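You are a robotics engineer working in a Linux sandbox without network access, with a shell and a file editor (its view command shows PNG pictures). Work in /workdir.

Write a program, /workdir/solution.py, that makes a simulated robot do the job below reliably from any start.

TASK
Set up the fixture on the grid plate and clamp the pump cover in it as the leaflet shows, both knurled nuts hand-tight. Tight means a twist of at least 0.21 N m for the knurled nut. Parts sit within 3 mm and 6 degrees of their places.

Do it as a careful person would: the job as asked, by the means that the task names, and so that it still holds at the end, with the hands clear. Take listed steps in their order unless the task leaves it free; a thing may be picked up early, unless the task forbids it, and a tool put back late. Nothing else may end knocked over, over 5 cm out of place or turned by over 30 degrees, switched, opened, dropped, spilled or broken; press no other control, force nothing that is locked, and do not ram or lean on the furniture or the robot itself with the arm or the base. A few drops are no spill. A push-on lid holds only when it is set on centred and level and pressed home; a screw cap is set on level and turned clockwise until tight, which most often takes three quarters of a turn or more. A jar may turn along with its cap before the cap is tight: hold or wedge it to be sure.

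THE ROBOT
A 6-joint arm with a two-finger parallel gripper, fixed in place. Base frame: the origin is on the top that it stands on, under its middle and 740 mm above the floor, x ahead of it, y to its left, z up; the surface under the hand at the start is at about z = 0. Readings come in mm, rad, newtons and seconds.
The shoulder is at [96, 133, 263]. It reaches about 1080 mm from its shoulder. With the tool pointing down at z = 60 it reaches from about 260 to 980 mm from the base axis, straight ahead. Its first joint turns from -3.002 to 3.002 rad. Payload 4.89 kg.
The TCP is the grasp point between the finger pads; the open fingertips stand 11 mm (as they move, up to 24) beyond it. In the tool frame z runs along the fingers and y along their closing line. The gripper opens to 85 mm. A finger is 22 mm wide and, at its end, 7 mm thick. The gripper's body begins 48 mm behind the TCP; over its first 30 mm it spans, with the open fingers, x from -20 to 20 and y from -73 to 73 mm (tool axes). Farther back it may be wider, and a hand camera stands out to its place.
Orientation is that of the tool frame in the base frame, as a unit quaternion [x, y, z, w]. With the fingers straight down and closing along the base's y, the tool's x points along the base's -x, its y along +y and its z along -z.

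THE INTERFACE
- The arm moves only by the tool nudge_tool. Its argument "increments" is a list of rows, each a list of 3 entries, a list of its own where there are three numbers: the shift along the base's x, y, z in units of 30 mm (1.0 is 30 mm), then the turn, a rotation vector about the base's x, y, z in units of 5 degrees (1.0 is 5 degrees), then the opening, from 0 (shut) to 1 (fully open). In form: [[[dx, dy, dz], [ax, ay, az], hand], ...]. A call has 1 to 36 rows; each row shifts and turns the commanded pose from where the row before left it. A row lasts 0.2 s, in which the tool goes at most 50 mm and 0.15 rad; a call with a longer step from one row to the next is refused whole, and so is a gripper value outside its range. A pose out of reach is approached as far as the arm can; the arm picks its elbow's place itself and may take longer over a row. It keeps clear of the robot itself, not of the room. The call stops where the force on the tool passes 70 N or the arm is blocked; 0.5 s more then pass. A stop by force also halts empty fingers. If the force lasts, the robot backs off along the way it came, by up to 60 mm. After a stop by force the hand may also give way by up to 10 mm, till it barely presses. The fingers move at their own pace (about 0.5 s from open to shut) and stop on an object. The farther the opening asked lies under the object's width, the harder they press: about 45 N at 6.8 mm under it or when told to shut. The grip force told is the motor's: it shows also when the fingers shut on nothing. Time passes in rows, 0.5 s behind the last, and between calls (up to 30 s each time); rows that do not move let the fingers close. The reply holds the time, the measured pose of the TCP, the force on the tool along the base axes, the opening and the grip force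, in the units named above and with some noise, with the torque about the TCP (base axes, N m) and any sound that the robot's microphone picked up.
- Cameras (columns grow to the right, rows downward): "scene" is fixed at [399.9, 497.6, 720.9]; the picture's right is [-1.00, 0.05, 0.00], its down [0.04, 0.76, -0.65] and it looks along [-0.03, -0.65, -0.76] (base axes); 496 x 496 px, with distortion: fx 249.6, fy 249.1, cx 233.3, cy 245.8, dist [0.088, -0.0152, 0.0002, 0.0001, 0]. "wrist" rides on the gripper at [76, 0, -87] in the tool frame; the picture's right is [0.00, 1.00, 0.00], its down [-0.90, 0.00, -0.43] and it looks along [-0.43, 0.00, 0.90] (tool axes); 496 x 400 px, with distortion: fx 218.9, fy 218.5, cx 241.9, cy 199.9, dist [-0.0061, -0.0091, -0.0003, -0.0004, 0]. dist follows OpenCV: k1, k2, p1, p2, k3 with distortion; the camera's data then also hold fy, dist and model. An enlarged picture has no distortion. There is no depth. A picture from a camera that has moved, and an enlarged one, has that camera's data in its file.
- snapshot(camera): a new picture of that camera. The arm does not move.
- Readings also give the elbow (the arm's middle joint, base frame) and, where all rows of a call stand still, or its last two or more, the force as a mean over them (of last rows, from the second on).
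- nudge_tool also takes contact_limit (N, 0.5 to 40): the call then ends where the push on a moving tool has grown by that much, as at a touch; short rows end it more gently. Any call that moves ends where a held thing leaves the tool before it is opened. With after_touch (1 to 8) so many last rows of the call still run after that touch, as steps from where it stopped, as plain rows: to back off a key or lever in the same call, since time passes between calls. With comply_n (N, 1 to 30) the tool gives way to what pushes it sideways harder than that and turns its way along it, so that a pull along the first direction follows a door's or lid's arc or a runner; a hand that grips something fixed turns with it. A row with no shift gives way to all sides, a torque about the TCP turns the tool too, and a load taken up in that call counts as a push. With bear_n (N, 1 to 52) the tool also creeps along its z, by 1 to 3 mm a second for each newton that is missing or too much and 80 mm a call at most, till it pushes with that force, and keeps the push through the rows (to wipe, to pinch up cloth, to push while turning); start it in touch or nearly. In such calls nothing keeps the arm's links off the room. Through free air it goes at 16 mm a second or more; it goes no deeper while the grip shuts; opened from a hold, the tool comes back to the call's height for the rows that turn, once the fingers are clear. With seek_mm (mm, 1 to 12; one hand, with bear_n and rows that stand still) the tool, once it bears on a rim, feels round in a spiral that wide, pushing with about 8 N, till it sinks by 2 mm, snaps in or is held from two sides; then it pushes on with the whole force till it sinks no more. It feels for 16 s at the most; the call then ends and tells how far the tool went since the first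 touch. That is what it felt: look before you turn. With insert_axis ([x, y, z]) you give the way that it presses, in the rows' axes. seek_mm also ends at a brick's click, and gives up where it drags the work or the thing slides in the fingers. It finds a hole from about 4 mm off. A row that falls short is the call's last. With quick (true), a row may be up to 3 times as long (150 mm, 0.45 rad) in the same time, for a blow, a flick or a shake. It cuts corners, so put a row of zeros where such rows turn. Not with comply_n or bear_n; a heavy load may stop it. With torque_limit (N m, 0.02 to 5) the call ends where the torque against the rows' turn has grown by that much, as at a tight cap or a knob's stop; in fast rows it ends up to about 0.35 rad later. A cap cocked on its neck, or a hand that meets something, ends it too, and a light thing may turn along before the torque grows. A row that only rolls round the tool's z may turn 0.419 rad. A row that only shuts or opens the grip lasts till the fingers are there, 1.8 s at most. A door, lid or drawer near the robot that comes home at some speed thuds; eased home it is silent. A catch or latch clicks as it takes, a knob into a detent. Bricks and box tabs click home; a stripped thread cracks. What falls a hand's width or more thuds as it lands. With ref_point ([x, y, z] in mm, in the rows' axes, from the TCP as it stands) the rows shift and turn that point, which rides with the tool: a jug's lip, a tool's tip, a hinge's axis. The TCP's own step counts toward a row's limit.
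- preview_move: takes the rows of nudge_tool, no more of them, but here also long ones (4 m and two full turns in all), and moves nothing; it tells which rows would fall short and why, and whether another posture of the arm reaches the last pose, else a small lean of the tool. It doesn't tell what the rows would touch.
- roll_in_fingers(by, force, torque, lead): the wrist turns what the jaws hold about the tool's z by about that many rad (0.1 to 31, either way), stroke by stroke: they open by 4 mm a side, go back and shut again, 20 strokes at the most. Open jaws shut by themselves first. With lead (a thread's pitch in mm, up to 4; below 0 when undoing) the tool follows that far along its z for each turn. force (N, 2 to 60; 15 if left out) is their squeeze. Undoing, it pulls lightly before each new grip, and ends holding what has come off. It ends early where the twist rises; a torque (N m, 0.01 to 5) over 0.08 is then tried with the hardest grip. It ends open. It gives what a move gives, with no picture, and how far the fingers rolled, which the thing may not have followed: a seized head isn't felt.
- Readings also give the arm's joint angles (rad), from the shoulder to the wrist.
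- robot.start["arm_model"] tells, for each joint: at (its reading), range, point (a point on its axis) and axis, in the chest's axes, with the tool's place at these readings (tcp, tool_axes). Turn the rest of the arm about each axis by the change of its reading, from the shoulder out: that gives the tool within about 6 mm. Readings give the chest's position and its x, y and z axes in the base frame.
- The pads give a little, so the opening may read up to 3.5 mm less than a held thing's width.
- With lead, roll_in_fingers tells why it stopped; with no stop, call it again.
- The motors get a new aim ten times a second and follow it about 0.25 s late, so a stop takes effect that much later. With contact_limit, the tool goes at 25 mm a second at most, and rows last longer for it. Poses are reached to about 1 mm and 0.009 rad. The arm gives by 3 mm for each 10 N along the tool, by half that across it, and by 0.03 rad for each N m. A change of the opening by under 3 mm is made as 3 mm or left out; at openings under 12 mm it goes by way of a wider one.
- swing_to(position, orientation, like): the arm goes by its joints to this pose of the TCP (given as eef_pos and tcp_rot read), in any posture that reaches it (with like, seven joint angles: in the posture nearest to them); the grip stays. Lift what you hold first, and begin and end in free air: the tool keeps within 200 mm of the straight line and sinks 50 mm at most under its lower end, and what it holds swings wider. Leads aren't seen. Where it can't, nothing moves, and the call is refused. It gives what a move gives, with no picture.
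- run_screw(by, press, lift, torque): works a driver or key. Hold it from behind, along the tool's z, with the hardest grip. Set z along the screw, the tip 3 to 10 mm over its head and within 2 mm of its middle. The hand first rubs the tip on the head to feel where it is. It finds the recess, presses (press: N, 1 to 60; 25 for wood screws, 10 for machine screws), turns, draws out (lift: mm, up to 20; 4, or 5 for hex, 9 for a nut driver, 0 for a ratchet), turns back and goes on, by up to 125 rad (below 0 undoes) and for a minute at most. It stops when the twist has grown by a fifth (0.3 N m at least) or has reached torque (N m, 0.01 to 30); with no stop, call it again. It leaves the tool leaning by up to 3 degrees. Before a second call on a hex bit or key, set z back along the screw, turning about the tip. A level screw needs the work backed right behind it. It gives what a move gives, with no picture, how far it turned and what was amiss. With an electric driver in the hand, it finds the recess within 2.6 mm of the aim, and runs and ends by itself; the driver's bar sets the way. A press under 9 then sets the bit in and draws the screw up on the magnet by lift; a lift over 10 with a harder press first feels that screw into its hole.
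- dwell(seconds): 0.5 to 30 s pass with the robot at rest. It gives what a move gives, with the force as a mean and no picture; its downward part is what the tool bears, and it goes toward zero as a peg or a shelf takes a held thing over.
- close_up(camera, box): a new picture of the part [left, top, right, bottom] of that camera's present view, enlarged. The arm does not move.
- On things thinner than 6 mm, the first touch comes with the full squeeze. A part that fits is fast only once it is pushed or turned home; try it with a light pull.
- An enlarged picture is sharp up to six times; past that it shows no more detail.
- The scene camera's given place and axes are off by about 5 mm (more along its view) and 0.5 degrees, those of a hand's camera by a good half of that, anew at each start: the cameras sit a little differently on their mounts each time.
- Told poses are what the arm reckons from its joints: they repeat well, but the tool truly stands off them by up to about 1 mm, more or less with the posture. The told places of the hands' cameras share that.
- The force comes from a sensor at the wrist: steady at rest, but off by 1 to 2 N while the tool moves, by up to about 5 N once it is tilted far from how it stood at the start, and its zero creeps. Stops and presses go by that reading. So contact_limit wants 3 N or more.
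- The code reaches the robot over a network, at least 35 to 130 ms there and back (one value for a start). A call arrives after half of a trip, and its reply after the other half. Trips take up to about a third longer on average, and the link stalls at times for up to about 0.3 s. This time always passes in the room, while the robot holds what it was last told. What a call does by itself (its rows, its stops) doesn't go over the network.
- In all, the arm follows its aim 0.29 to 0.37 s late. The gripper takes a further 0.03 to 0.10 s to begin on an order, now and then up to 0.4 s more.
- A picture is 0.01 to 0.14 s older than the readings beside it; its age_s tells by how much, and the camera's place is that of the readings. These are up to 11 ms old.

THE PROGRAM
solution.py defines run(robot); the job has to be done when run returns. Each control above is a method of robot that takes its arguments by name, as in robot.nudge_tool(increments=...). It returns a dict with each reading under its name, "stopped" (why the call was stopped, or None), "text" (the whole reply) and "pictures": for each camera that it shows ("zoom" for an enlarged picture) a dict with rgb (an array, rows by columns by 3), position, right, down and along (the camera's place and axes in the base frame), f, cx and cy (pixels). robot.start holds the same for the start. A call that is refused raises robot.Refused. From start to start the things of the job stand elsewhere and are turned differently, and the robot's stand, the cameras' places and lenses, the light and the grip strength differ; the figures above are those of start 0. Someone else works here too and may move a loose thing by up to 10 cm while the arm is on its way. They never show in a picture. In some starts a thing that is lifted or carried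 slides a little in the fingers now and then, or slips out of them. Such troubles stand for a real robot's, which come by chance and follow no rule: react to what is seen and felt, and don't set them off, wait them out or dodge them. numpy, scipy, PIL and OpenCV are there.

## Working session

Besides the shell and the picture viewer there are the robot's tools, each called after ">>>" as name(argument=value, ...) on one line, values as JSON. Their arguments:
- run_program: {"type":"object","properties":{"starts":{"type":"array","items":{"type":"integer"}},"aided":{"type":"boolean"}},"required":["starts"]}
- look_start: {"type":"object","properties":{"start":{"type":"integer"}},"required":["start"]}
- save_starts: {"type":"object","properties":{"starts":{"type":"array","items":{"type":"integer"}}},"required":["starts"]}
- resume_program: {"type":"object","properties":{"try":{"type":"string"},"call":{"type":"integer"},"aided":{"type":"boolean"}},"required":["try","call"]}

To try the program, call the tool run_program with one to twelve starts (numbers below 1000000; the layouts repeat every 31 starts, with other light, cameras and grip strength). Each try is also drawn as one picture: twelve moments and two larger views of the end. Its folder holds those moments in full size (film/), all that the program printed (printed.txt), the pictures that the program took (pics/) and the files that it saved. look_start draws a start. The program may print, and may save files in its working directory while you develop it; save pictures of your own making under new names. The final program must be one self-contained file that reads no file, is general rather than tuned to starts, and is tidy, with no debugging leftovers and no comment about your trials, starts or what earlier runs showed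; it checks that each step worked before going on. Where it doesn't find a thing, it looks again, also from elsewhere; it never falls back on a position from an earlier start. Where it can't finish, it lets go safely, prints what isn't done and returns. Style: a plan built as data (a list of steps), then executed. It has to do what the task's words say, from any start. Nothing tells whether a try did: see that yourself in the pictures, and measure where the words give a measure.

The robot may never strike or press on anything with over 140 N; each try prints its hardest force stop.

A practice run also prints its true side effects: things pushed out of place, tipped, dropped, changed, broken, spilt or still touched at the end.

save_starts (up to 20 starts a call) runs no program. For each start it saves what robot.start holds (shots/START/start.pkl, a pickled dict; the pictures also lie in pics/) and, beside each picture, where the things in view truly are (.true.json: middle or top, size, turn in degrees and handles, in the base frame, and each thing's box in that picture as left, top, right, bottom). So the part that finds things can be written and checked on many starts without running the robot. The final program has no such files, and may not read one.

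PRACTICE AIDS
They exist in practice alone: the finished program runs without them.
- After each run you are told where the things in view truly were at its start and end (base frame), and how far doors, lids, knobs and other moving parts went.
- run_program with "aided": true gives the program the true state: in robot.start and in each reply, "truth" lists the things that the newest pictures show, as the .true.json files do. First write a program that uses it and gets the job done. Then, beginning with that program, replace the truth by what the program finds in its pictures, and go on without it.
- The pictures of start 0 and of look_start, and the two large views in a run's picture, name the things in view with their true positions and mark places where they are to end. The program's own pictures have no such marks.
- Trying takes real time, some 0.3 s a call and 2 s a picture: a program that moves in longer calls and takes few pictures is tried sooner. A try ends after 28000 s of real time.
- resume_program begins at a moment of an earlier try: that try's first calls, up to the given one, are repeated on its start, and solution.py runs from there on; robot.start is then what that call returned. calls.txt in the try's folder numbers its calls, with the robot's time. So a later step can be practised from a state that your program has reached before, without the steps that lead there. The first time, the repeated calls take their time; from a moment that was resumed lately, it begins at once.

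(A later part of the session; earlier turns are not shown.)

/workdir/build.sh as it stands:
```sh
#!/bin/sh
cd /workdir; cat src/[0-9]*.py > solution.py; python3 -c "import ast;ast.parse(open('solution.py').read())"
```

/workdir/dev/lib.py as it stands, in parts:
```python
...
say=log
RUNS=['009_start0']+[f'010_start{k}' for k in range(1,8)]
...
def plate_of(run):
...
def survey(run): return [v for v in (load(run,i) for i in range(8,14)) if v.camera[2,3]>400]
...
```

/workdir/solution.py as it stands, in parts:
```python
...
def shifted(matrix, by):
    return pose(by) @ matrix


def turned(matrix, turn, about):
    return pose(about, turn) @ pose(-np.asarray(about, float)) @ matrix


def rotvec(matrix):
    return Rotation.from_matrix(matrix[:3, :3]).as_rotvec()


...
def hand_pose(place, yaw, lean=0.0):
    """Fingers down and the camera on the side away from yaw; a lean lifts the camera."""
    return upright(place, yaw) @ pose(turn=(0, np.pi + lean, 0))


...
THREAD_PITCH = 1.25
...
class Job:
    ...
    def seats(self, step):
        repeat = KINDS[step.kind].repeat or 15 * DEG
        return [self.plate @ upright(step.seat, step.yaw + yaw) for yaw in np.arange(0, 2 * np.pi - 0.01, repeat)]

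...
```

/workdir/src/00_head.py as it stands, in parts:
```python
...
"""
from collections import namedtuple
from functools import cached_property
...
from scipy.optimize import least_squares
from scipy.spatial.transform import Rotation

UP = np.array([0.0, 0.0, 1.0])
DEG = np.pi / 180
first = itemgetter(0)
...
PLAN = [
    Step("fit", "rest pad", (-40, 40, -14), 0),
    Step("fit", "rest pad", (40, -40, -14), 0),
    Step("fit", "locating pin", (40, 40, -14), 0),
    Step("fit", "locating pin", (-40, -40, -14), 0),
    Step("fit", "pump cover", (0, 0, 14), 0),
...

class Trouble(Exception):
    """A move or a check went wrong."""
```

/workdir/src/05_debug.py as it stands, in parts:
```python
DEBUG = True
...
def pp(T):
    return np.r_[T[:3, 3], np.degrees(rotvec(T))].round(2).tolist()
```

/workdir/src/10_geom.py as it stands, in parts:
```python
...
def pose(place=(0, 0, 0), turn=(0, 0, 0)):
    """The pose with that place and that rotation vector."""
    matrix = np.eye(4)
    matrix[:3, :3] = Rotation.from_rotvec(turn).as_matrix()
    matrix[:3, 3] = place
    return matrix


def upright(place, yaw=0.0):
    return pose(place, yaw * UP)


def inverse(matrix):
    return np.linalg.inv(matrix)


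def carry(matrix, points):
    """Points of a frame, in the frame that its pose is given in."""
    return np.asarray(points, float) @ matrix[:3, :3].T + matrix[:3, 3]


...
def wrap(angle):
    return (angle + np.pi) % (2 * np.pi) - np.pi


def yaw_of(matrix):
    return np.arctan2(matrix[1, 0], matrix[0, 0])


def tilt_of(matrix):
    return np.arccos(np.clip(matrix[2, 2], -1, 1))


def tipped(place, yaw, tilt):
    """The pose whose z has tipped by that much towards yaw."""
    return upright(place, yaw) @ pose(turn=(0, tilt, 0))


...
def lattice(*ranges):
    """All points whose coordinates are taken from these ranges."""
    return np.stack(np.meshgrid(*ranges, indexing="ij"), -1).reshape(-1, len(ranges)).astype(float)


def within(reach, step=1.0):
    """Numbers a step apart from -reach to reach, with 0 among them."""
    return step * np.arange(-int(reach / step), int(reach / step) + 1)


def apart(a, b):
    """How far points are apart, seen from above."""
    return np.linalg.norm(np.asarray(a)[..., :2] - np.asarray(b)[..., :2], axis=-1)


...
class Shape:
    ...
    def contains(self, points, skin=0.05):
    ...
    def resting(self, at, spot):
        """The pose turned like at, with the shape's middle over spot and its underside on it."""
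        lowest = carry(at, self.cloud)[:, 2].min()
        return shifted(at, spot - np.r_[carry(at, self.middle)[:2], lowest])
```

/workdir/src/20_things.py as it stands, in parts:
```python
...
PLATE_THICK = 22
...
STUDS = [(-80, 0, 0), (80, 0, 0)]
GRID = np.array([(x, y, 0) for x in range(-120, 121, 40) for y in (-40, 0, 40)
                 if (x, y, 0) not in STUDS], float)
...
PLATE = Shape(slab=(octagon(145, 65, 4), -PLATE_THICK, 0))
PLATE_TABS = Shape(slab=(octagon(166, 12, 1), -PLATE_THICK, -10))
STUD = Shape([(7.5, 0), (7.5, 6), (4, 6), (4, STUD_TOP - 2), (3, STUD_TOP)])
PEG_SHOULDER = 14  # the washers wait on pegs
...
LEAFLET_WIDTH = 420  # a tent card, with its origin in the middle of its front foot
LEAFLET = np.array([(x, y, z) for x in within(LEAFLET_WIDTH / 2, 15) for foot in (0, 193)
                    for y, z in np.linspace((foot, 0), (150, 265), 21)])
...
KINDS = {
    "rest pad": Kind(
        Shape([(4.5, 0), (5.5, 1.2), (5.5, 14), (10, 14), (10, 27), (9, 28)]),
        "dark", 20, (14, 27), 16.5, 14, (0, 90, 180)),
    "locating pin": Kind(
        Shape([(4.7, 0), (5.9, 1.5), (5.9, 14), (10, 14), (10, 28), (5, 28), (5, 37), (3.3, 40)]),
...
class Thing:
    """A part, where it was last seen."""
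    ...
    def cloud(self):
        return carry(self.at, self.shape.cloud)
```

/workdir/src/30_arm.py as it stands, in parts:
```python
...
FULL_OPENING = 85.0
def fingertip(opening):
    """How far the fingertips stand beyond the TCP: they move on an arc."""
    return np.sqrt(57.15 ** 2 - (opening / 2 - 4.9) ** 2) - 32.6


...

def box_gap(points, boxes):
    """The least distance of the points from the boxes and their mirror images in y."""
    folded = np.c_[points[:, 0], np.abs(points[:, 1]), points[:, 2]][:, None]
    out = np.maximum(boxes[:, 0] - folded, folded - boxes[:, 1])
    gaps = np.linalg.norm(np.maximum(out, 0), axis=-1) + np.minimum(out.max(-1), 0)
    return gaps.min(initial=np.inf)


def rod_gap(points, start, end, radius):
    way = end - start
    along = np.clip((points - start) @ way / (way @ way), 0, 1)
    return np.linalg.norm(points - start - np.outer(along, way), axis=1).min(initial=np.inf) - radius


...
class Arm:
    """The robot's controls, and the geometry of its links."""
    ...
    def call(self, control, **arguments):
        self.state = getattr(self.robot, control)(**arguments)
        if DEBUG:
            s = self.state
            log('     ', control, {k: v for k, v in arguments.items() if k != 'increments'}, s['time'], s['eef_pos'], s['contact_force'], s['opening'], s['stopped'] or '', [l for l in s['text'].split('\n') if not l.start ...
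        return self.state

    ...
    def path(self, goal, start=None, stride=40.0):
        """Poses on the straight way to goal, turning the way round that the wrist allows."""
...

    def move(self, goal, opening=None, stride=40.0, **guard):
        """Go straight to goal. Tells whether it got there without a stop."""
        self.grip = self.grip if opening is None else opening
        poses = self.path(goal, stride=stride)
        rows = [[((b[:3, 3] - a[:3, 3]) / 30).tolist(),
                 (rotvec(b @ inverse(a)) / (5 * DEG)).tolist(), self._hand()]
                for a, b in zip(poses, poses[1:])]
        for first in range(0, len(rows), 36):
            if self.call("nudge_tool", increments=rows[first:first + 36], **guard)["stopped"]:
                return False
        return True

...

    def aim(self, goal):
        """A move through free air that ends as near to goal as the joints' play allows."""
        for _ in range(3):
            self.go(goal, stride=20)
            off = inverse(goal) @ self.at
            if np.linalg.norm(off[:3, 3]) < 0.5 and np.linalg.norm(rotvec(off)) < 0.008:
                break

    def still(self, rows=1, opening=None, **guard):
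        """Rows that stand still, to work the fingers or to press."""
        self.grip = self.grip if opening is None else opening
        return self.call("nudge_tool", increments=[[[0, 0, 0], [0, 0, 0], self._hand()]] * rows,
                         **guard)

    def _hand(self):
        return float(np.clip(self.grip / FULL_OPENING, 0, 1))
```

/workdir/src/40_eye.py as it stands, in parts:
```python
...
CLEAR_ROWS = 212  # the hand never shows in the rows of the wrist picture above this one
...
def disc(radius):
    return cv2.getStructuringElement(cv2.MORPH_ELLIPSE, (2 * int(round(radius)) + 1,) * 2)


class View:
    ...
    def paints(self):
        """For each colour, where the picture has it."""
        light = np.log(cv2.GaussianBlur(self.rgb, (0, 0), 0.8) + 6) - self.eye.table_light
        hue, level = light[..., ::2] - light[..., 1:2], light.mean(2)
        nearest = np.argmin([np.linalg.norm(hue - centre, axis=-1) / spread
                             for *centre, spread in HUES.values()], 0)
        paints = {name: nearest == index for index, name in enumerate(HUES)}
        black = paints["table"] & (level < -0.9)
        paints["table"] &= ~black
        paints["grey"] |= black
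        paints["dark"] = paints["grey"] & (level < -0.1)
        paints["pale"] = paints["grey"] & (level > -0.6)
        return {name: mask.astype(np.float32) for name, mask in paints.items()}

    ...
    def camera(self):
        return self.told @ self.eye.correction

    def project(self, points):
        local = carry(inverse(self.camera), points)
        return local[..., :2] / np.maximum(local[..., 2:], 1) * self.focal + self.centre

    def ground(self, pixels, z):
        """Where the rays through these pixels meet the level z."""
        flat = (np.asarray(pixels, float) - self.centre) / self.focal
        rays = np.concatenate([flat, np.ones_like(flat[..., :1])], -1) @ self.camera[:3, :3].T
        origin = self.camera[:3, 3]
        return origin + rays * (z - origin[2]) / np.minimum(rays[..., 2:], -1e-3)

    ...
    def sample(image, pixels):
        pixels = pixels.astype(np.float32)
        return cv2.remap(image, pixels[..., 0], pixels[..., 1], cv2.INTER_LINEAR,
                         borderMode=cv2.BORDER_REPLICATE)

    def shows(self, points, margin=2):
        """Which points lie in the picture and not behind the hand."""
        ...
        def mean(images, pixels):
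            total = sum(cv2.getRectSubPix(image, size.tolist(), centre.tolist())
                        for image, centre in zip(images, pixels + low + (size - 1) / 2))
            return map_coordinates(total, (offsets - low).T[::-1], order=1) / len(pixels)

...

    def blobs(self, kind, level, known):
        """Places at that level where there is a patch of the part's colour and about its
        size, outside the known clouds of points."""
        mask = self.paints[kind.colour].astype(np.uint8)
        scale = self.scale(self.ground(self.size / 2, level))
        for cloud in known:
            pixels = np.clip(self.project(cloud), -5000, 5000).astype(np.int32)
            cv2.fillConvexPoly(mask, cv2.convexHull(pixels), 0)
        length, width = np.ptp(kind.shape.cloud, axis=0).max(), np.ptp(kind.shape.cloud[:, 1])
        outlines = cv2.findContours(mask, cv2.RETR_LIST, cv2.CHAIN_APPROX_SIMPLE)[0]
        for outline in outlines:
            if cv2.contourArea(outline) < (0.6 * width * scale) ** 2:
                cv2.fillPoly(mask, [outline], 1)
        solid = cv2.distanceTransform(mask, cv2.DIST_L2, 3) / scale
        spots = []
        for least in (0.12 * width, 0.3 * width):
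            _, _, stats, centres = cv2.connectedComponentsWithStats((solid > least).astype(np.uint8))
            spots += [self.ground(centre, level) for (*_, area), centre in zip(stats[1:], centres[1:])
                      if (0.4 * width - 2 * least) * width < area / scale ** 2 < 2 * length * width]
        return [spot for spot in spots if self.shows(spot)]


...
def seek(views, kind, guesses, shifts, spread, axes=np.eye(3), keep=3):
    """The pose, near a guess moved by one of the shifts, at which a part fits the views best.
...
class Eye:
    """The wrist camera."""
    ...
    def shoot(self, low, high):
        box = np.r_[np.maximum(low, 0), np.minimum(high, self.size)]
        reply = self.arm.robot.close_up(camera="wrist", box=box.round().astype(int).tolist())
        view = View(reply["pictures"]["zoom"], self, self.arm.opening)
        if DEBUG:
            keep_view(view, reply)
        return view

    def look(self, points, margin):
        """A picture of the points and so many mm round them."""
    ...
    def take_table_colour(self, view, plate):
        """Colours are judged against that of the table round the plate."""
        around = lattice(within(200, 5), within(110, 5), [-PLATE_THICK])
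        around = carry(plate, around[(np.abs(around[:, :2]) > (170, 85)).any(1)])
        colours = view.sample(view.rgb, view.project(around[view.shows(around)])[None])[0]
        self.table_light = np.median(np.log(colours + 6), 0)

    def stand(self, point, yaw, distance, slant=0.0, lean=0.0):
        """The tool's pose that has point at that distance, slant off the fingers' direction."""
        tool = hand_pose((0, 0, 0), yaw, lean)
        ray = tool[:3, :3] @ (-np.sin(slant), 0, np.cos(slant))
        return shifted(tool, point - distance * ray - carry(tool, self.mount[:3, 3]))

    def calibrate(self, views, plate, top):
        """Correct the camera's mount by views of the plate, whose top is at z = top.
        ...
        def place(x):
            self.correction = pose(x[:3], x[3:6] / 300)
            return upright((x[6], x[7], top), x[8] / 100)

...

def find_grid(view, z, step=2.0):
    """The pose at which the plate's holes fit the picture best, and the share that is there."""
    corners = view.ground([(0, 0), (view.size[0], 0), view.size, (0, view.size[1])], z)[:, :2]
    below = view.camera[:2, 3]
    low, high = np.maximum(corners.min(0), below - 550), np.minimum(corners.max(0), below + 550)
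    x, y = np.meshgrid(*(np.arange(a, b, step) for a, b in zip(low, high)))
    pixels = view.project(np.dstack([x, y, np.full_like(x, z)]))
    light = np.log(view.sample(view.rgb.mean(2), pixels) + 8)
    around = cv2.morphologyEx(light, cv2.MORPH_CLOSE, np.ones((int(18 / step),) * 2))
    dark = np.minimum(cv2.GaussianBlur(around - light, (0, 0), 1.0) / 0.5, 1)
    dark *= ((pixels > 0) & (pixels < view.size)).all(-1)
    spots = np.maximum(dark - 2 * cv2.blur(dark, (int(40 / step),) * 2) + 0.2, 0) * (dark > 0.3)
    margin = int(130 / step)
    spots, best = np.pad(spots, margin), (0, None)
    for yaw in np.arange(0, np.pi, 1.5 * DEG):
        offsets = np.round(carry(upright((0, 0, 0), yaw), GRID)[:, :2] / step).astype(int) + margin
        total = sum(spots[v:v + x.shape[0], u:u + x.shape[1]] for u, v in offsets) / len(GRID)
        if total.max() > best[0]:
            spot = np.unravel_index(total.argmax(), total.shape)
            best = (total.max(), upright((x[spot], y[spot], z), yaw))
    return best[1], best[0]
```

View /workdir/dev/m.png

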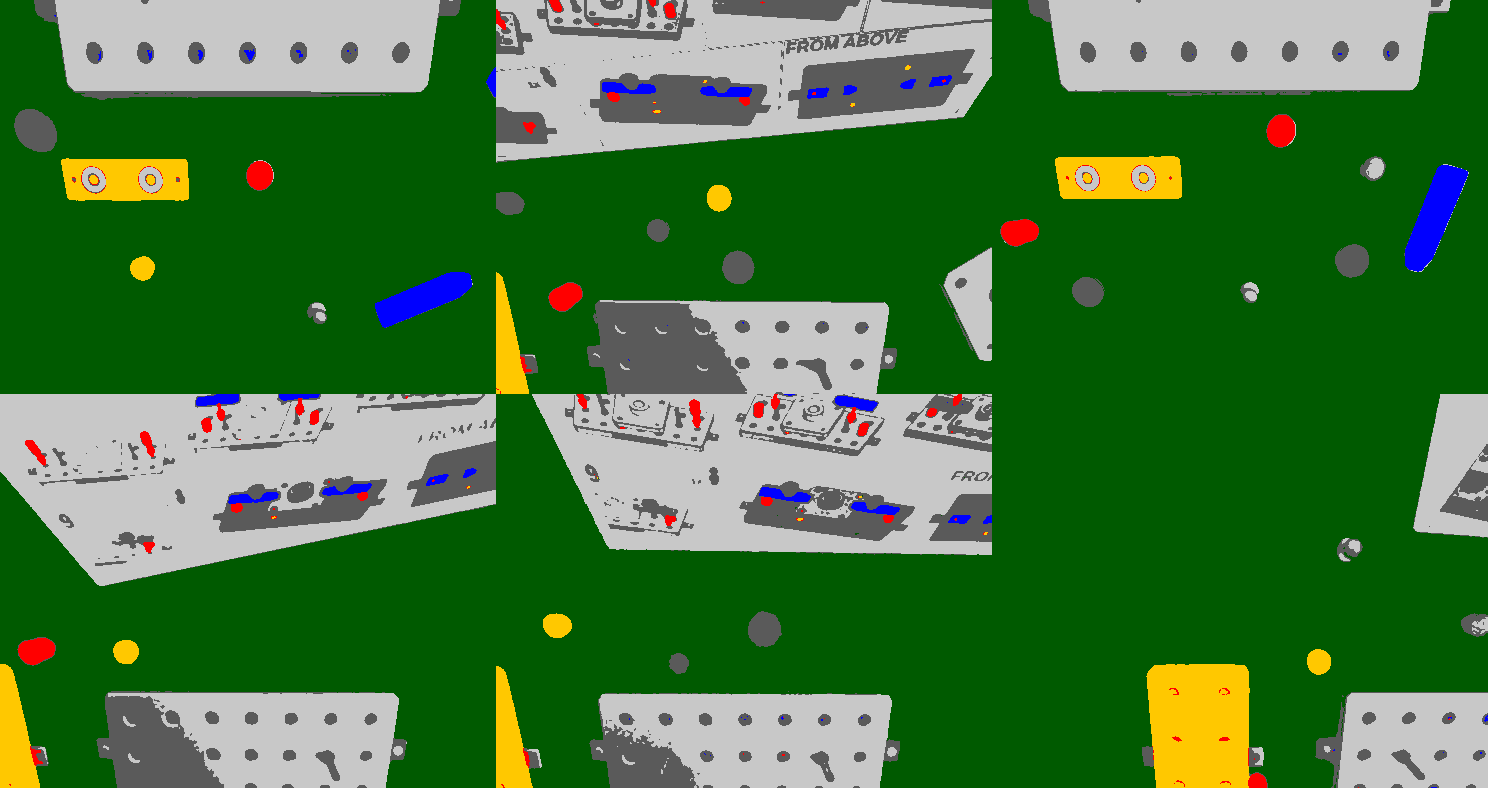

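```bash
cd /workdir; sed -i 's/"dark", /"grey", /' src/20_things.py; python - <<'E'
e=open('/workdir/src/40_eye.py').read()
e=e.replace('''        paints["dark"] = paints["grey"] & (level < -0.1)
''','')
a=e.index('    margin = int(130 / step)')
e=e[:a]+'''    (row, column), yaw, share = best_stamp([(spots.T, GRID)], step, np.pi)
    return upright((x[column, row], y[column, row], z), yaw), share


'''
e=e.replace('''def find_grid(view, z, step=2.0):''','''def best_stamp(layers, step, turn):
    """The cell and the yaw at which points, laid on plans with x down the rows, score most.

    layers: pairs of a plan and its points. The score is the product of the layers' means.
    """
    margin = int(max(np.linalg.norm(points, axis=1).max() for _, points in layers) / step) + 2
    padded = [np.pad(plan.astype(np.float32), margin) for plan, _ in layers]
    (rows, columns), best = layers[0][0].shape, ((0, 0), 0.0, 0.0)
    for yaw in np.arange(0, turn, 1.5 * DEG):
        total = 1.0
        for plan, (_, points) in zip(padded, layers):
            cells = np.round(carry(upright((0, 0, 0), yaw), points) / step).astype(int) + margin
            total = total * sum(plan[i:i + rows, j:j + columns] for i, j, _ in cells) / len(cells)
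        if total.max() > best[2]:
            best = (np.unravel_index(total.argmax(), total.shape), yaw, total.max())
    return best


def find_grid(view, z, step=2.0):''')
e=e.replace('''    x, y = np.meshgrid(*(np.arange(a, b, step) for a, b in zip(low, high)))
''','''    x, y = np.meshgrid(*(np.arange(a, b, step) for a, b in zip(low, high)), indexing="ij")
''').replace('''    (row, column), yaw, share = best_stamp([(spots.T, GRID)], step, np.pi)
    return upright((x[column, row], y[column, row], z), yaw), share
''','''    cell, yaw, share = best_stamp([(spots, GRID)], step, np.pi)
    return upright((x[cell], y[cell], z), yaw), share
''')
e+='''class Ground:
    """A plan of the table round the plate, made from views."""

    STEP = 4
    BLOCK_HEIGHT = 25

    def __init__(self, views, plate):
        steps = within(680, self.STEP)
        cells = plate[:3, 3] + lattice(steps, steps, [-PLATE_THICK])
        self.cells = cells.reshape(len(steps), len(steps), 3)
        self.on_plate = PLATE.contains(carry(inverse(plate), self.cells + UP), -8)
        self.bare = self._painted(views, 0, "table")
        self.pale = self._painted(views, 0, "pale")
        self.solid = (self._painted(views, 0, "grey", "brass") & ~self.bare
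                      & ~self._painted(views, self.BLOCK_HEIGHT, "table"))

    def _painted(self, views, height, *paints):
        """The cells that, at that height, have one of these paints in some view."""
        painted = np.zeros(self.cells.shape[:2], bool)
        for view in views:
            pixels = view.project(self.cells + height * UP)
            hit = view.sample(sum(view.paints[paint] for paint in paints), pixels) > 0.5
            hit &= ((pixels > 0) & (pixels < view.size)).all(-1)
            painted[hit] |= view.shows(self.cells[hit] + height * UP)
        return painted

    def leaflet(self):
        """The leaflet's pose and how well it fits: a straight edge between paper and table."""
        half = LEAFLET_WIDTH / 2
        before = lattice(within(half, 20), [-5], [0])
        beside = lattice([-half - 20, -half - 6, half + 6, half + 20], [-5, 8], [0])
        behind = lattice(np.linspace(5 - half, half - 5, 16), [5, 50], [0])
        cell, yaw, share = best_stamp([(self.bare, np.r_[before, beside]),
                                       (self.pale & ~self.bare & ~self.on_plate, behind)],
                                      self.STEP, 2 * np.pi)
        return upright(self.cells[cell], yaw), share

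    def blocks(self, things):
        """Points on the tops of broad things other than these, such as the rack."""
        solid = (self.solid & ~self.on_plate & (self._room(things) > 5)).astype(np.uint8)
        broad = cv2.dilate(cv2.erode(solid, disc(22 / self.STEP)), disc(32 / self.STEP))
        return self.cells[(solid & broad) > 0] + self.BLOCK_HEIGHT * UP

    def _room(self, things):
        clouds = np.concatenate([thing.cloud[::3, :2] for thing in things] + [[(1e6, 1e6)]])
        return KDTree(clouds).query(self.cells[..., :2], distance_upper_bound=200)[0]

    def clearings(self, things, base, near):
        """A few places with much bare table round them, in easy reach and not far from near."""
        room = self.STEP * cv2.distanceTransform(self.bare.astype(np.uint8), cv2.DIST_L2, 3)
        merit = (np.minimum(np.minimum(room, self._room(things)), 100) - 0.08 * apart(self.cells, near)
                 - 0.3 * np.maximum(np.abs(apart(self.cells, base) - 520) - 100, 0))
        merit[np.minimum(room, self._room(things)) < 45] = -np.inf
        for _ in range(3):
            if merit.max() > -np.inf:
                spot = self.cells[np.unravel_index(merit.argmax(), merit.shape)]
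                merit[apart(self.cells, spot) < 120] = -np.inf
                yield spot


'''
open('/workdir/src/40_eye.py','w').write(e)
h=open('/workdir/src/00_head.py').read()
h=h.replace('from scipy.spatial.transform','from scipy.spatial import KDTree\nfrom scipy.spatial.transform').replace('import namedtuple','import Counter, namedtuple')
open('/workdir/src/00_head.py','w').write(h)
E
cat > src/45_cell.py <<'E'
# ---------------------------------------------------------------- what stands where

SEEN = 0.45  # the agreement from which a part counts as seen


class Cell:
    """What is known of the workplace."""

    def __init__(self, plate):
        self.plate = plate
        self.ground = None
        self.leaflet = np.zeros((0, 3))
        self.furniture = np.zeros((0, 3))
        self.things = []

    @property
    def table(self):
        return self.plate[2, 3] - PLATE_THICK

    def plate_clouds(self):
        clouds = [PLATE.cloud, PLATE_TABS.cloud] + [STUD.cloud + stud for stud in STUDS]
        return [carry(self.plate, cloud) for cloud in clouds]

    def obstacles(self, but=None):
        """Points on all that stands on the table, the leaflet apart."""
        return np.concatenate([self.furniture, *self.plate_clouds()]
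                              + [thing.cloud for thing in self.things if thing is not but])

    def missing(self):
        return Counter(step.kind for step in PLAN) - Counter(thing.name for thing in self.things)

    def detect(self, views, fallen):
        """Take in the missing parts that the views show, upright or else also fallen."""
        tried = []
        for _ in range(3):
            found = []
            known = [self.leaflet, *self.plate_clouds()] + [thing.cloud for thing in self.things]
            for name, view in product(self.missing(), views):
                for spot in view.blobs(KINDS[name], self.table + 14, known):
                    if not any(name == other and apart(spot, place) < 14 for other, place in tried):
                        tried.append((name, spot))
                        found.append((*self.examine(views, name, spot, fallen), name))
            for score, at, name in sorted(found, key=first, reverse=True):
                if score > SEEN and name in self.missing() and self.is_free(Thing(name, at)):
                    self.things.append(Thing(name, at))
                    if DEBUG: self.things[-1].score = score
                elif DEBUG and score > 0.3: say('      passed over', name, score, pp(at))

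    def examine(self, views, name, spot, fallen, reach=20):
        """The agreement and the pose of such a part within reach of the spot."""
        kind = KINDS[name]
        views = [view for view in views
                 if view.shows(spot + lattice([-12, 12], [-12, 12], [0, 20])).mean() > 0.7]
        views = sorted(views, key=lambda view: apart(view.camera[:3, 3], spot))[:3]
        if not views:
            return 0.0, upright(spot)
        rise = PEG_SHOULDER if name == "thick washer" else 0
        if fallen:
            obstacles = self.obstacles()
            below = obstacles[apart(obstacles, spot) < reach + np.ptp(kind.shape.cloud[:, 0]) / 2]
            rise = max(rise, below[:, 2].max(initial=0) - self.table)
        guesses = []
        for tilt in kind.rests if fallen else [0]:
            turn, step = (kind.repeat, 5 * DEG) if kind.repeat else (2 * np.pi, 15 * DEG)
            for yaw, level in product(np.arange(0, turn, step) if kind.repeat or tilt % 180 else [0],
                                      np.arange(0, rise + 1, 25) + min(rise / 2, 12)):
                guesses.append(kind.shape.resting(tipped(spot, yaw, tilt * DEG),
                                                  np.r_[spot[:2], self.table + level]))
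        shifts = lattice(within(reach), within(reach), within(min(rise / 2, 12), 1.75))
        loose = 1.0 if fallen and rise else 0.02
        spread = (2, 2, 2 if rise else 0.3, 0.2 * loose, 0.2 * loose, 0.1)
        score, at = seek(views, kind, guesses, shifts, spread)
        return score, self.settled(kind, at)

    def settled(self, kind, at):
        """The pose, put exactly on the table, a peg or the plate if it nearly lies so."""
        tilt = min(np.radians(kind.rests), key=lambda rest: abs(rest - tilt_of(at)))
        rest = tipped(at[:3, 3], np.arctan2(at[1, 2], at[0, 2]) if np.sin(tilt) > 0.1
                      else yaw_of(at), tilt)
        for level in (0, PEG_SHOULDER, PLATE_THICK):
            middle = carry(at, kind.shape.middle)
            flat = kind.shape.resting(rest, np.r_[middle[:2], self.table + level])
            if (abs(tilt - tilt_of(at)) < 7 * DEG
                    and abs(carry(flat, kind.shape.middle)[2] - middle[2]) < 2.5):
                return flat
        return at

    def is_free(self, thing):
        """Whether the thing would stand clear of the studs and of the other parts."""
        core = carry(thing.at, thing.shape.core)
        others = [(other.shape, other.at) for other in self.things if other is not thing]
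        others += [(STUD, self.plate @ pose(stud)) for stud in STUDS]
        return not any(shape.contains(carry(inverse(at), core)).mean() > 0.1
                       or thing.shape.contains(carry(inverse(thing.at) @ at, shape.core)).mean() > 0.1
                       for shape, at in others)


E
cat > dev/det.py <<'E'
exec(open('/workdir/dev/lib.py').read())
import time
for run in sys.argv[1:] or RUNS:
    t0=time.time(); vs=survey(run); P=plate_of(run); c=Cell(P); G=Ground(vs,P); L,sh=G.leaflet(); c.leaflet=carry(L,LEAFLET)
    T={ (t['name'],tuple(t['centre'])):t for v in vs for t in v.truth}.values()
    lf=[t for t in T if t['name']=='leaflet']
    print(run,'leaflet',round(sh,2),carry(L,(0,96,0))[:2]-lf[0]['centre'][:2] if lf else None,np.degrees(wrap(2*(yaw_of(L)-np.radians(lf[0]['yaw'])))/2).round(1) if lf else None,round(time.time()-t0,1))
    msgs=[]; say=lambda *a: msgs.append(a)
    c.detect(vs,False); s=''
    for th in c.things:
        cand=[t for t in T if t['name']==th.name]; t=min(cand,key=lambda t:np.linalg.norm(th.middle-t['centre'])); e=np.linalg.norm(th.middle-t['centre'])
        dy=np.degrees(wrap((yaw_of(th.at)-np.radians(t['yaw'])+np.pi)*2*np.pi/th.kind.repeat))*th.kind.repeat/2/np.pi if th.kind.repeat else 0
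        s+=f" {th.name.split()[-1]} {th.score:.2f}"+(f"[E{e:.1f} {dy:.0f}]" if e>2.5 or abs(dy)>2 else '')
    print('  ',s,'\n   missing',dict(c.missing()),round(time.time()-t0,1))
    print('   rivals',[(m[1].split()[-1],round(float(m[2]),2),min((np.linalg.norm(np.array(m[3][:2])-t['centre'][:2]).round(),t['name'].split()[-1]) for t in T)[1]) for m in msgs if m[2]>.42 and min((np.linalg.norm(np.array(m[3][:2])-t['centre'][:2]).round(),t['name']) for t in T)[1]!=m[1]])
E
python dev/det.py 2>&1 | cut -c1-330
```

```text
009_start0 leaflet 1.0 [-3.78 -0.03] -0.5 1.1
    post 0.99 strap 0.99 washer 0.99 strap 0.99 washer 0.99 cover 0.98 pin 0.97 nut 0.97 pad 0.97 nut 0.96 pad 0.95 post 0.91 pin 0.88 ball 0.86 
   missing {} 4.9
   rivals [('ball', 0.96, 'pad'), ('pad', 0.93, 'washer'), ('pad', 0.93, 'washer'), ('ball', 0.84, 'washer'), ('pad', 0.8, 'ball'), ('washer', 0.79, 'nut'), ('washer', 0.76, 'pad'), ('washer', 0.75, 'pad'), ('ball', 0.75, 'washer'), ('ball', 0.74, 'pad'), ('nut', 0.72, 'cover'), ('washer', 0.63, 'nut'), ('pad', 0.63, 'nut'), ('n
010_start1 leaflet 1.0 [-2.68 -3.87] -0.5 1.2
    strap 0.99 washer 0.98 washer 0.98 post 0.98 nut 0.98 strap 0.98 nut 0.97 pad 0.97 cover 0.97 pin 0.97 pad 0.97 post 0.84 ball 0.83 pin 0.55[E180.5 0] 
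   missing {} 5.2
   rivals [('pad', 0.9, 'washer'), ('pad', 0.86, 'washer'), ('ball', 0.8, 'washer'), ('washer', 0.78, 'pad'), ('pad', 0.77, 'post'), ('washer', 0.77, 'pad'), ('ball', 0.76, 'washer'), ('ball', 0.74, 'post'), ('ball', 0.74, 'pad'), ('pad', 0.73, 'ball'), ('washer', 0.71, 'pad'), ('ball', 0.7, 'pad'), ('pin', 0.67, 'washer'), ('pa
010_start2 leaflet 1.0 [-0.07 -0.45] -1.0 0.9
    cover 0.98 strap 0.98 washer 0.97[E7.4 0] nut 0.97 washer 0.97[E9.4 0] post 0.97 pad 0.96 strap 0.96 nut 0.95 pad 0.93[E141.2 0] post 0.90 pin 0.80 pin 0.60[E320.2 0] ball 0.52[E3.6 0] 
   missing {} 4.6
   rivals [('pad', 0.89, 'washer'), ('ball', 0.88, 'pad'), ('ball', 0.88, 'washer'), ('ball', 0.85, 'washer'), ('washer', 0.75, 'pad'), ('washer', 0.64, 'pad'), ('pad', 0.62, 'nut'), ('pad', 0.56, 'nut'), ('nut', 0.56, 'washer'), ('ball', 0.55, 'nut'), ('washer', 0.53, 'nut'), ('nut', 0.53, 'washer'), ('pad', 0.52, 'pin'), ('bal
010_start3 leaflet 1.0 [-2.7   2.51] -1.0 1.1
    strap 0.99 washer 0.99 washer 0.98 strap 0.98 cover 0.98 pad 0.97 nut 0.97 pad 0.96 nut 0.96 post 0.92 pin 0.88 post 0.86 ball 0.84[E2.7 0] pin 0.83 
   missing {} 5.0
   rivals [('ball', 0.95, 'pad'), ('ball', 0.94, 'pad'), ('pad', 0.92, 'washer'), ('pad', 0.92, 'washer'), ('ball', 0.81, 'washer'), ('washer', 0.78, 'pad'), ('ball', 0.77, 'washer'), ('washer', 0.76, 'pad'), ('washer', 0.75, 'pad'), ('pad', 0.72, 'ball'), ('pad', 0.65, 'nut'), ('pad', 0.63, 'nut'), ('nut', 0.62, 'washer'), ('wa
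010_start4 leaflet 1.0 [-4.74 -0.37] -0.5 1.1
    strap 0.97[E3.7 0] post 0.96[E3.4 0] washer 0.96[E7.3 0] strap 0.95[E3.2 0] cover 0.94[E3.1 -0] washer 0.94[E7.0 0] nut 0.92[E3.4 0] pad 0.89[E3.9 0] pad 0.89[E139.6 0] nut 0.87[E3.3 0] pin 0.79[E3.5 0] pin 0.54[E235.5 0] 
   missing {'heel post': 1, 'datum ball': 1} 4.8
   rivals [('pad', 0.85, 'washer'), ('ball', 0.83, 'washer'), ('ball', 0.78, 'washer'), ('washer', 0.71, 'pad'), ('ball', 0.68, 'pad'), ('washer', 0.66, 'pad'), ('pad', 0.59, 'nut'), ('pad', 0.54, 'nut'), ('washer', 0.54, 'nut'), ('ball', 0.52, 'nut'), ('nut', 0.52, 'washer'), ('ball', 0.52, 'nut'), ('nut', 0.52, 'washer'), ('wa
010_start5 leaflet 1.0 [-1.8   2.04] -0.5 1.1
    strap 0.98 washer 0.98[E4.4 0] strap 0.97 cover 0.97 washer 0.97[E5.8 0] nut 0.96 nut 0.96 pad 0.96 pad 0.95 pin 0.85 pin 0.83 ball 0.82 
   missing {'heel post': 2} 4.8
   rivals [('ball', 0.94, 'pad'), ('pad', 0.94, 'washer'), ('pad', 0.88, 'washer'), ('ball', 0.88, 'pad'), ('ball', 0.86, 'washer'), ('ball', 0.83, 'washer'), ('washer', 0.77, 'pad'), ('washer', 0.76, 'pad'), ('pad', 0.7, 'ball'), ('washer', 0.69, 'post'), ('pad', 0.66, 'nut'), ('pad', 0.66, 'nut'), ('nut', 0.59, 'washer'), ('wa
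010_start6 leaflet 1.0 [-0.86  0.42] -0.5 1.0
    post 0.99 strap 0.99 washer 0.99[E5.5 0] washer 0.98[E10.4 0] nut 0.98 cover 0.97 strap 0.97 pad 0.97 nut 0.97 pad 0.96[E199.1 0] ball 0.91[E426.2 0] pin 0.87 pin 0.83 post 0.81 
   missing {} 4.8
   rivals [('pad', 0.94, 'washer'), ('ball', 0.92, 'washer'), ('ball', 0.87, 'washer'), ('washer', 0.84, 'ball'), ('pad', 0.82, 'ball'), ('washer', 0.77, 'pad'), ('ball', 0.77, 'pad'), ('washer', 0.75, 'pad'), ('washer', 0.74, 'pin'), ('pad', 0.67, 'nut'), ('pad', 0.65, 'nut'), ('pin', 0.63, 'washer'), ('nut', 0.62, 'washer'), (
010_start7 leaflet 1.0 [-2.9   1.32] -0.5 1.1
    strap 0.99 washer 0.98[E6.8 0] strap 0.98 pad 0.97 washer 0.97[E11.7 0] cover 0.96[E2.5 0] nut 0.95 nut 0.94[E2.8 0] post 0.90[E3.0 0] post 0.87[E2.9 0] pin 0.86 pin 0.82 ball 0.73[E3.0 0] pad 0.61[E290.8 0] 
   missing {} 4.0
   rivals [('pad', 0.95, 'washer'), ('pad', 0.93, 'washer'), ('ball', 0.91, 'washer'), ('ball', 0.9, 'pad'), ('ball', 0.87, 'washer'), ('washer', 0.82, 'pad'), ('pad', 0.72, 'ball'), ('pad', 0.65, 'nut'), ('pin', 0.65, 'washer'), ('pad', 0.64, 'nut'), ('ball', 0.61, 'pin'), ('washer', 0.6, 'ball'), ('washer', 0.6, 'pad'), ('ball
```

```bash
cd /workdir; python - <<'E'
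c=open('src/45_cell.py').read()
a=c.index('    def detect(self'); b=c.index('    def examine(self')
c=c[:a]+'''    def blobs(self, views, name):
        """Places where the views show an unexplained patch like such a part."""
        kind, spots = KINDS[name], []
        known = [self.leaflet] + [t.cloud for t in self.things if t.kind.colour == kind.colour]
        known += self.plate_clouds() if kind.colour == "grey" else []
        for view in views:
            for spot in view.blobs(kind, self.table + 14, known):
                if all(apart(spot, other) > 14 for other in spots):
                    spots.append(spot)
        return spots

'''+c[b:]
c=c.replace('''SEEN = 0.45  # the agreement from which a part counts as seen


''','''
''')
c=c.replace('''        tilt = min(np.radians(kind.rests), key=lambda rest: abs(rest - tilt_of(at)))
        rest = tipped(at[:3, 3], np.arctan2(at[1, 2], at[0, 2]) if np.sin(tilt) > 0.1
                      else yaw_of(at), tilt)
        for level in (0, PEG_SHOULDER, PLATE_THICK):
            middle = carry(at, kind.shape.middle)
            flat = kind.shape.resting(rest, np.r_[middle[:2], self.table + level])
''','''        if not kind.repeat:
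            at = tipped(at[:3, 3], np.arctan2(at[1, 2], at[0, 2]), tilt_of(at))
        tilt = min(np.radians(kind.rests), key=lambda rest: abs(rest - tilt_of(at)))
        middle, yaw = carry(at, kind.shape.middle), np.arctan2(-at[0, 1], at[1, 1])
        for level in (0, PEG_SHOULDER, PLATE_THICK):
            flat = kind.shape.resting(tipped(middle, yaw, tilt),
                                      np.r_[middle[:2], self.table + level])
''')
open('src/45_cell.py','w').write(c)

h=open('src/00_head.py').read()
h=h.replace('''class Trouble(Exception):
    """A move or a check went wrong."""
''','''TIGHT = 0.35  # N m, the twist to which the nuts are turned
ATTEMPTS = 45  # at all steps together
TIME_ALLOWED = 3000  # s


class Trouble(Exception):
    """A move or a check went wrong; the step can be tried again."""
''')
open('src/00_head.py','w').write(h)

r=open('src/30_arm.py').read()
a=r.index('    def move(self, goal'); b=r.index('    def aim(self')
r=r[:a]+'''    def follow(self, poses, opening=None, **guard):
        """Go through the poses, a row for each. Tells whether it got there without a touch."""
        self.grip = self.grip if opening is None else opening
        rows = []
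        for a, b in zip([self.at] + poses, poses):
            shift, turn = b[:3, 3] - a[:3, 3], rotvec(b @ inverse(a))
            count = int(max(np.linalg.norm(shift) / 48, np.linalg.norm(turn) / 0.145)) + 1
            rows += count * [[(shift / count / 30).tolist(), (turn / count / (5 * DEG)).tolist(),
                              self._hand()]]
        for start in range(0, len(rows), 36):
            stopped = self.call("nudge_tool", increments=rows[start:start + 36], **guard)["stopped"]
            if stopped and not (guard and "as was asked" in stopped):
                raise Trouble(stopped)
            if stopped:
                return False
        if np.linalg.norm(self.at[:3, 3] - poses[-1][:3, 3]) > 8:
            raise Trouble("the arm fell short of its goal")
        return True

    def go(self, goal, opening=None, stride=40.0, **guard):
        """Go straight to goal. Tells whether it got there without a touch."""
        return self.follow(self.path(goal, stride=stride)[1:], opening, **guard)

'''+r[b:]
r=r.replace('''        self.state = getattr(self.robot, control)(**arguments)
''','''        try:
            self.state = getattr(self.robot, control)(**arguments)
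        except self.robot.Refused as refusal:
            raise Trouble(f"the robot refused: {refusal}") from refusal
''')
r=r.replace('''        for _ in range(3):
            self.go(goal, stride=20)
            off = inverse(goal) @ self.at
            if np.linalg.norm(off[:3, 3]) < 0.5 and np.linalg.norm(rotvec(off)) < 0.008:
                break
''','''        for _ in range(3):
            off = inverse(goal) @ self.at
            if np.linalg.norm(off[:3, 3]) > tolerance or np.linalg.norm(rotvec(off)) > 0.015 * tolerance:
                self.go(goal, stride=20)
''').replace('def aim(self, goal):','def aim(self, goal, tolerance):').replace('''"""A move through free air that ends as near to goal as the joints' play allows."""''','''"""A short move that is repeated while the joints' play leaves it off its goal."""''')
r=r.replace('''def box_gap(points''','''def hand_corners(opening):
    """The corners of the hand's boxes, those of the fingertips first."""
    return np.concatenate([lattice(*box.T) * (1, side, 1)
                           for box in hand_boxes(opening) for side in (1, -1)])


def box_gap(points''')
r=r.replace("""            log('     ', control, {k: v for k, v in arguments.items() if k != 'increments'}, s['time'], s['eef_pos'], s['contact_force'], s['opening'], s['stopped'] or '', ""","""            log('     ', control.replace('nudge_tool', '>'), {k: v for k, v in arguments.items() if k != 'increments'} or '', s['time'], s['eef_pos'], s['contact_force'], s['opening'], (s['stopped'] or '').split(';')[0], """)
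open('src/30_arm.py','w').write(r)
E
cat > src/48_room.py <<'E'
# ---------------------------------------------------------------- holds and ways

MOST_LEAN = 56 * DEG
ROUND = np.arange(24) * 15 * DEG
TURNS = [(yaw, lean, hand_pose((0, 0, 0), yaw, lean))
         for yaw in ROUND for lean in within(145, 5) * DEG]

# Where a part is to go: into its seat, or else down on the table at that tilt.
Goal = namedtuple("Goal", "place yaws tilt is_seat")
# hold: the tool's pose in the part's frame; opening: that of the fingers before the grip.
Grasp = namedtuple("Grasp", "merit thing hold opening goal")


def bite(kind, turn, grip, floors):
    """The hold with that turn that takes most of the part between the fingers, and how much.

    floors: the planes (normal, level) of the part's frame that the fingertips stay above.
    """
    axes, band = turn[:3, :3], lattice([grip], [0], np.arange(*kind.band, 0.5) + 0.25)
    offsets = lattice(within(12), [0], within(12, 0.4))
    tips = band.mean(0) + offsets @ axes.T
    allowed = np.all([tips @ normal - np.abs(normal @ axes) @ (11, kind.width / 2 + 12, 0) > level
                      for normal, level in floors], 0)
    local = (band - tips[:, None]) @ axes
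    length = 0.5 * ((np.abs(local[..., 0]) < 9) & (local[..., 2] < 0)).sum(1) * allowed
    best = np.argmax(np.minimum(length, 22) - 0.2 * np.abs(offsets[:, 0]) - 0.05 * offsets[:, 2])
    return pose(tips[best]) @ turn @ pose(-fingertip(kind.width) * UP), length[best]


def floor_of(kind, up):
    """The plane on which a part lies when that direction of its frame points up."""
    return (UP, kind.floor) if up[2] > 0.99 else (up, (kind.shape.cloud @ up).min() + 1.5)


def comfort(gap):
    """What a gap round the hand is worth: the first mm count most."""
    return 5 * np.sqrt(min(gap, 10)) if gap > 0 else -np.inf


class Room:
    """The room that the arm has among the things, one of them left out."""

    def __init__(self, arm, cell, but=None):
        self.arm, self.cell = arm, cell
        self.points = cell.obstacles(but)
        self.tree = KDTree(self.points[:, :2])

    def gap(self, tool, opening, load=None, under=1.0):
        """The least gap round the arm and its load, not counting what is that far under them."""
        posture = self.arm.posture(tool)
        if posture is None:
            return -np.inf
        heights = carry(tool, hand_corners(opening))[:, 2] - self.cell.table
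        solids, lowest = [(tool, hand_boxes(opening))], heights.min()
        if load:
            solids.append((tool @ load.held, load.shape.box))
            lowest = min(lowest, carry(tool @ load.held, load.shape.cloud)[:, 2].min() - self.cell.table)
        near = self.points[self.tree.query_ball_point(tool[:2, 3], 190)]
        near = near[near[:, 2] > self.cell.table + lowest - under]
        leaflet = self.cell.leaflet
        gaps = [heights[48:].min() - 6, lowest if lowest < under - 1 else np.inf]
        for at, boxes in solids:
            gaps += [box_gap(carry(inverse(at), near), boxes),
                     box_gap(carry(inverse(at), leaflet), boxes) - 10]
        for start, end, radius in posture.rods:
            low = min(start[2], end[2]) - radius - self.cell.table
            gaps += [low - 15, rod_gap(leaflet, start, end, radius) - 10]
            if low < 100:
                gaps.append(rod_gap(self.points, start, end, radius) - 10)
        return min(gaps)

    def way(self, goal, opening, load):
        """Poses from above the tool to above goal, as low as a safe gap allows.

        The empty hand keeps above the height of the parts; a load is carried low and slowly.
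        """
        stride, margin, least = (20, 12, 0) if load else (40, 14, 105)
        poses, lifts = self.arm.path(goal, stride=stride), []
        for tool in poses:
            start = max(self.cell.table + least - tool[2, 3], 0)
            lifts.append(next((lift for lift in np.arange(start, 300, 6) if self.gap(
                shifted(tool, lift * UP), opening, load, margin + 1) > margin), None))
        if None in lifts:
            raise Trouble("there is no free way for the arm")
        steps = np.abs(np.subtract.outer(*2 * [np.arange(len(poses))]))
        lifts = (np.array(lifts) - 0.7 * stride * np.maximum(steps - 1, 0)).max(1)
        return [shifted(tool, lift * UP) for tool, lift in zip(poses, lifts)]

    def placing(self, kind, held, goal, near):
        """The merit of the best pose at the goal for a part held so, and that pose.

        near: a pose of the tool from which the wrist should not have to turn far.
        """
        spin = 0 if kind.repeat else np.arctan2(-held[1, 0], held[1, 1])
        roll, options, best = self.arm.posture(near), [], (-np.inf, None)
        for yaw, tilt in product(goal.yaws, {goal.tilt, -goal.tilt}):
            at = tipped(goal.place, yaw, tilt) @ upright((0, 0, 0), -spin)
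            at = at if goal.is_seat else kind.shape.resting(at, goal.place)
            tool = at @ inverse(held)
            posture = self.arm.posture(tool)
            if posture and -tool[2, 2] > np.cos(MOST_LEAN + 10 * DEG):
                cost = (0.3 * abs(posture.roll - (roll.roll if roll else 0))
                        + 3 * max(abs(posture.roll) - 2, 0))
                options.append((cost, at, tool))
        for cost, at, tool in sorted(options, key=first):
            if comfort(10) - cost > best[0] and self.arm.posture(shifted(tool, 90 * UP)):
                best = max(best, (comfort(self.gap(tool, kind.width + 8)) - cost, at), key=first)
        return best

    def grasp(self, thing, goal, straight, refused):
        """The best grasp that takes the thing to the goal; straight: only along its axis."""
        kind, up = thing.kind, thing.at[2, :3]
        options, best = [], Grasp(-np.inf, thing, None, None, goal)
        for (yaw, lean, turn), tilt, grip in product(TURNS, {goal.tilt, -goal.tilt}, kind.grips):
            leans = np.array([np.arccos(np.clip(-up @ turn[:3, 2], -1, 1)), abs(lean + tilt)])
            square = len(kind.grips) == 1 or abs(np.sin(yaw)) < 0.01
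            if leans.max() < MOST_LEAN and square and not (straight and lean):
                options.append(((14 * leans + 8 * leans ** 2).sum() + 0.08 * abs(grip),
                                turn, grip, tipped((0, 0, 0), yaw, -tilt)[:3, 2]))
        for cost, turn, grip, up_at_goal in sorted(options, key=first):
            if 2 * comfort(10) + min(np.ptp(kind.band), 8) - cost < best.merit + 1:
                break
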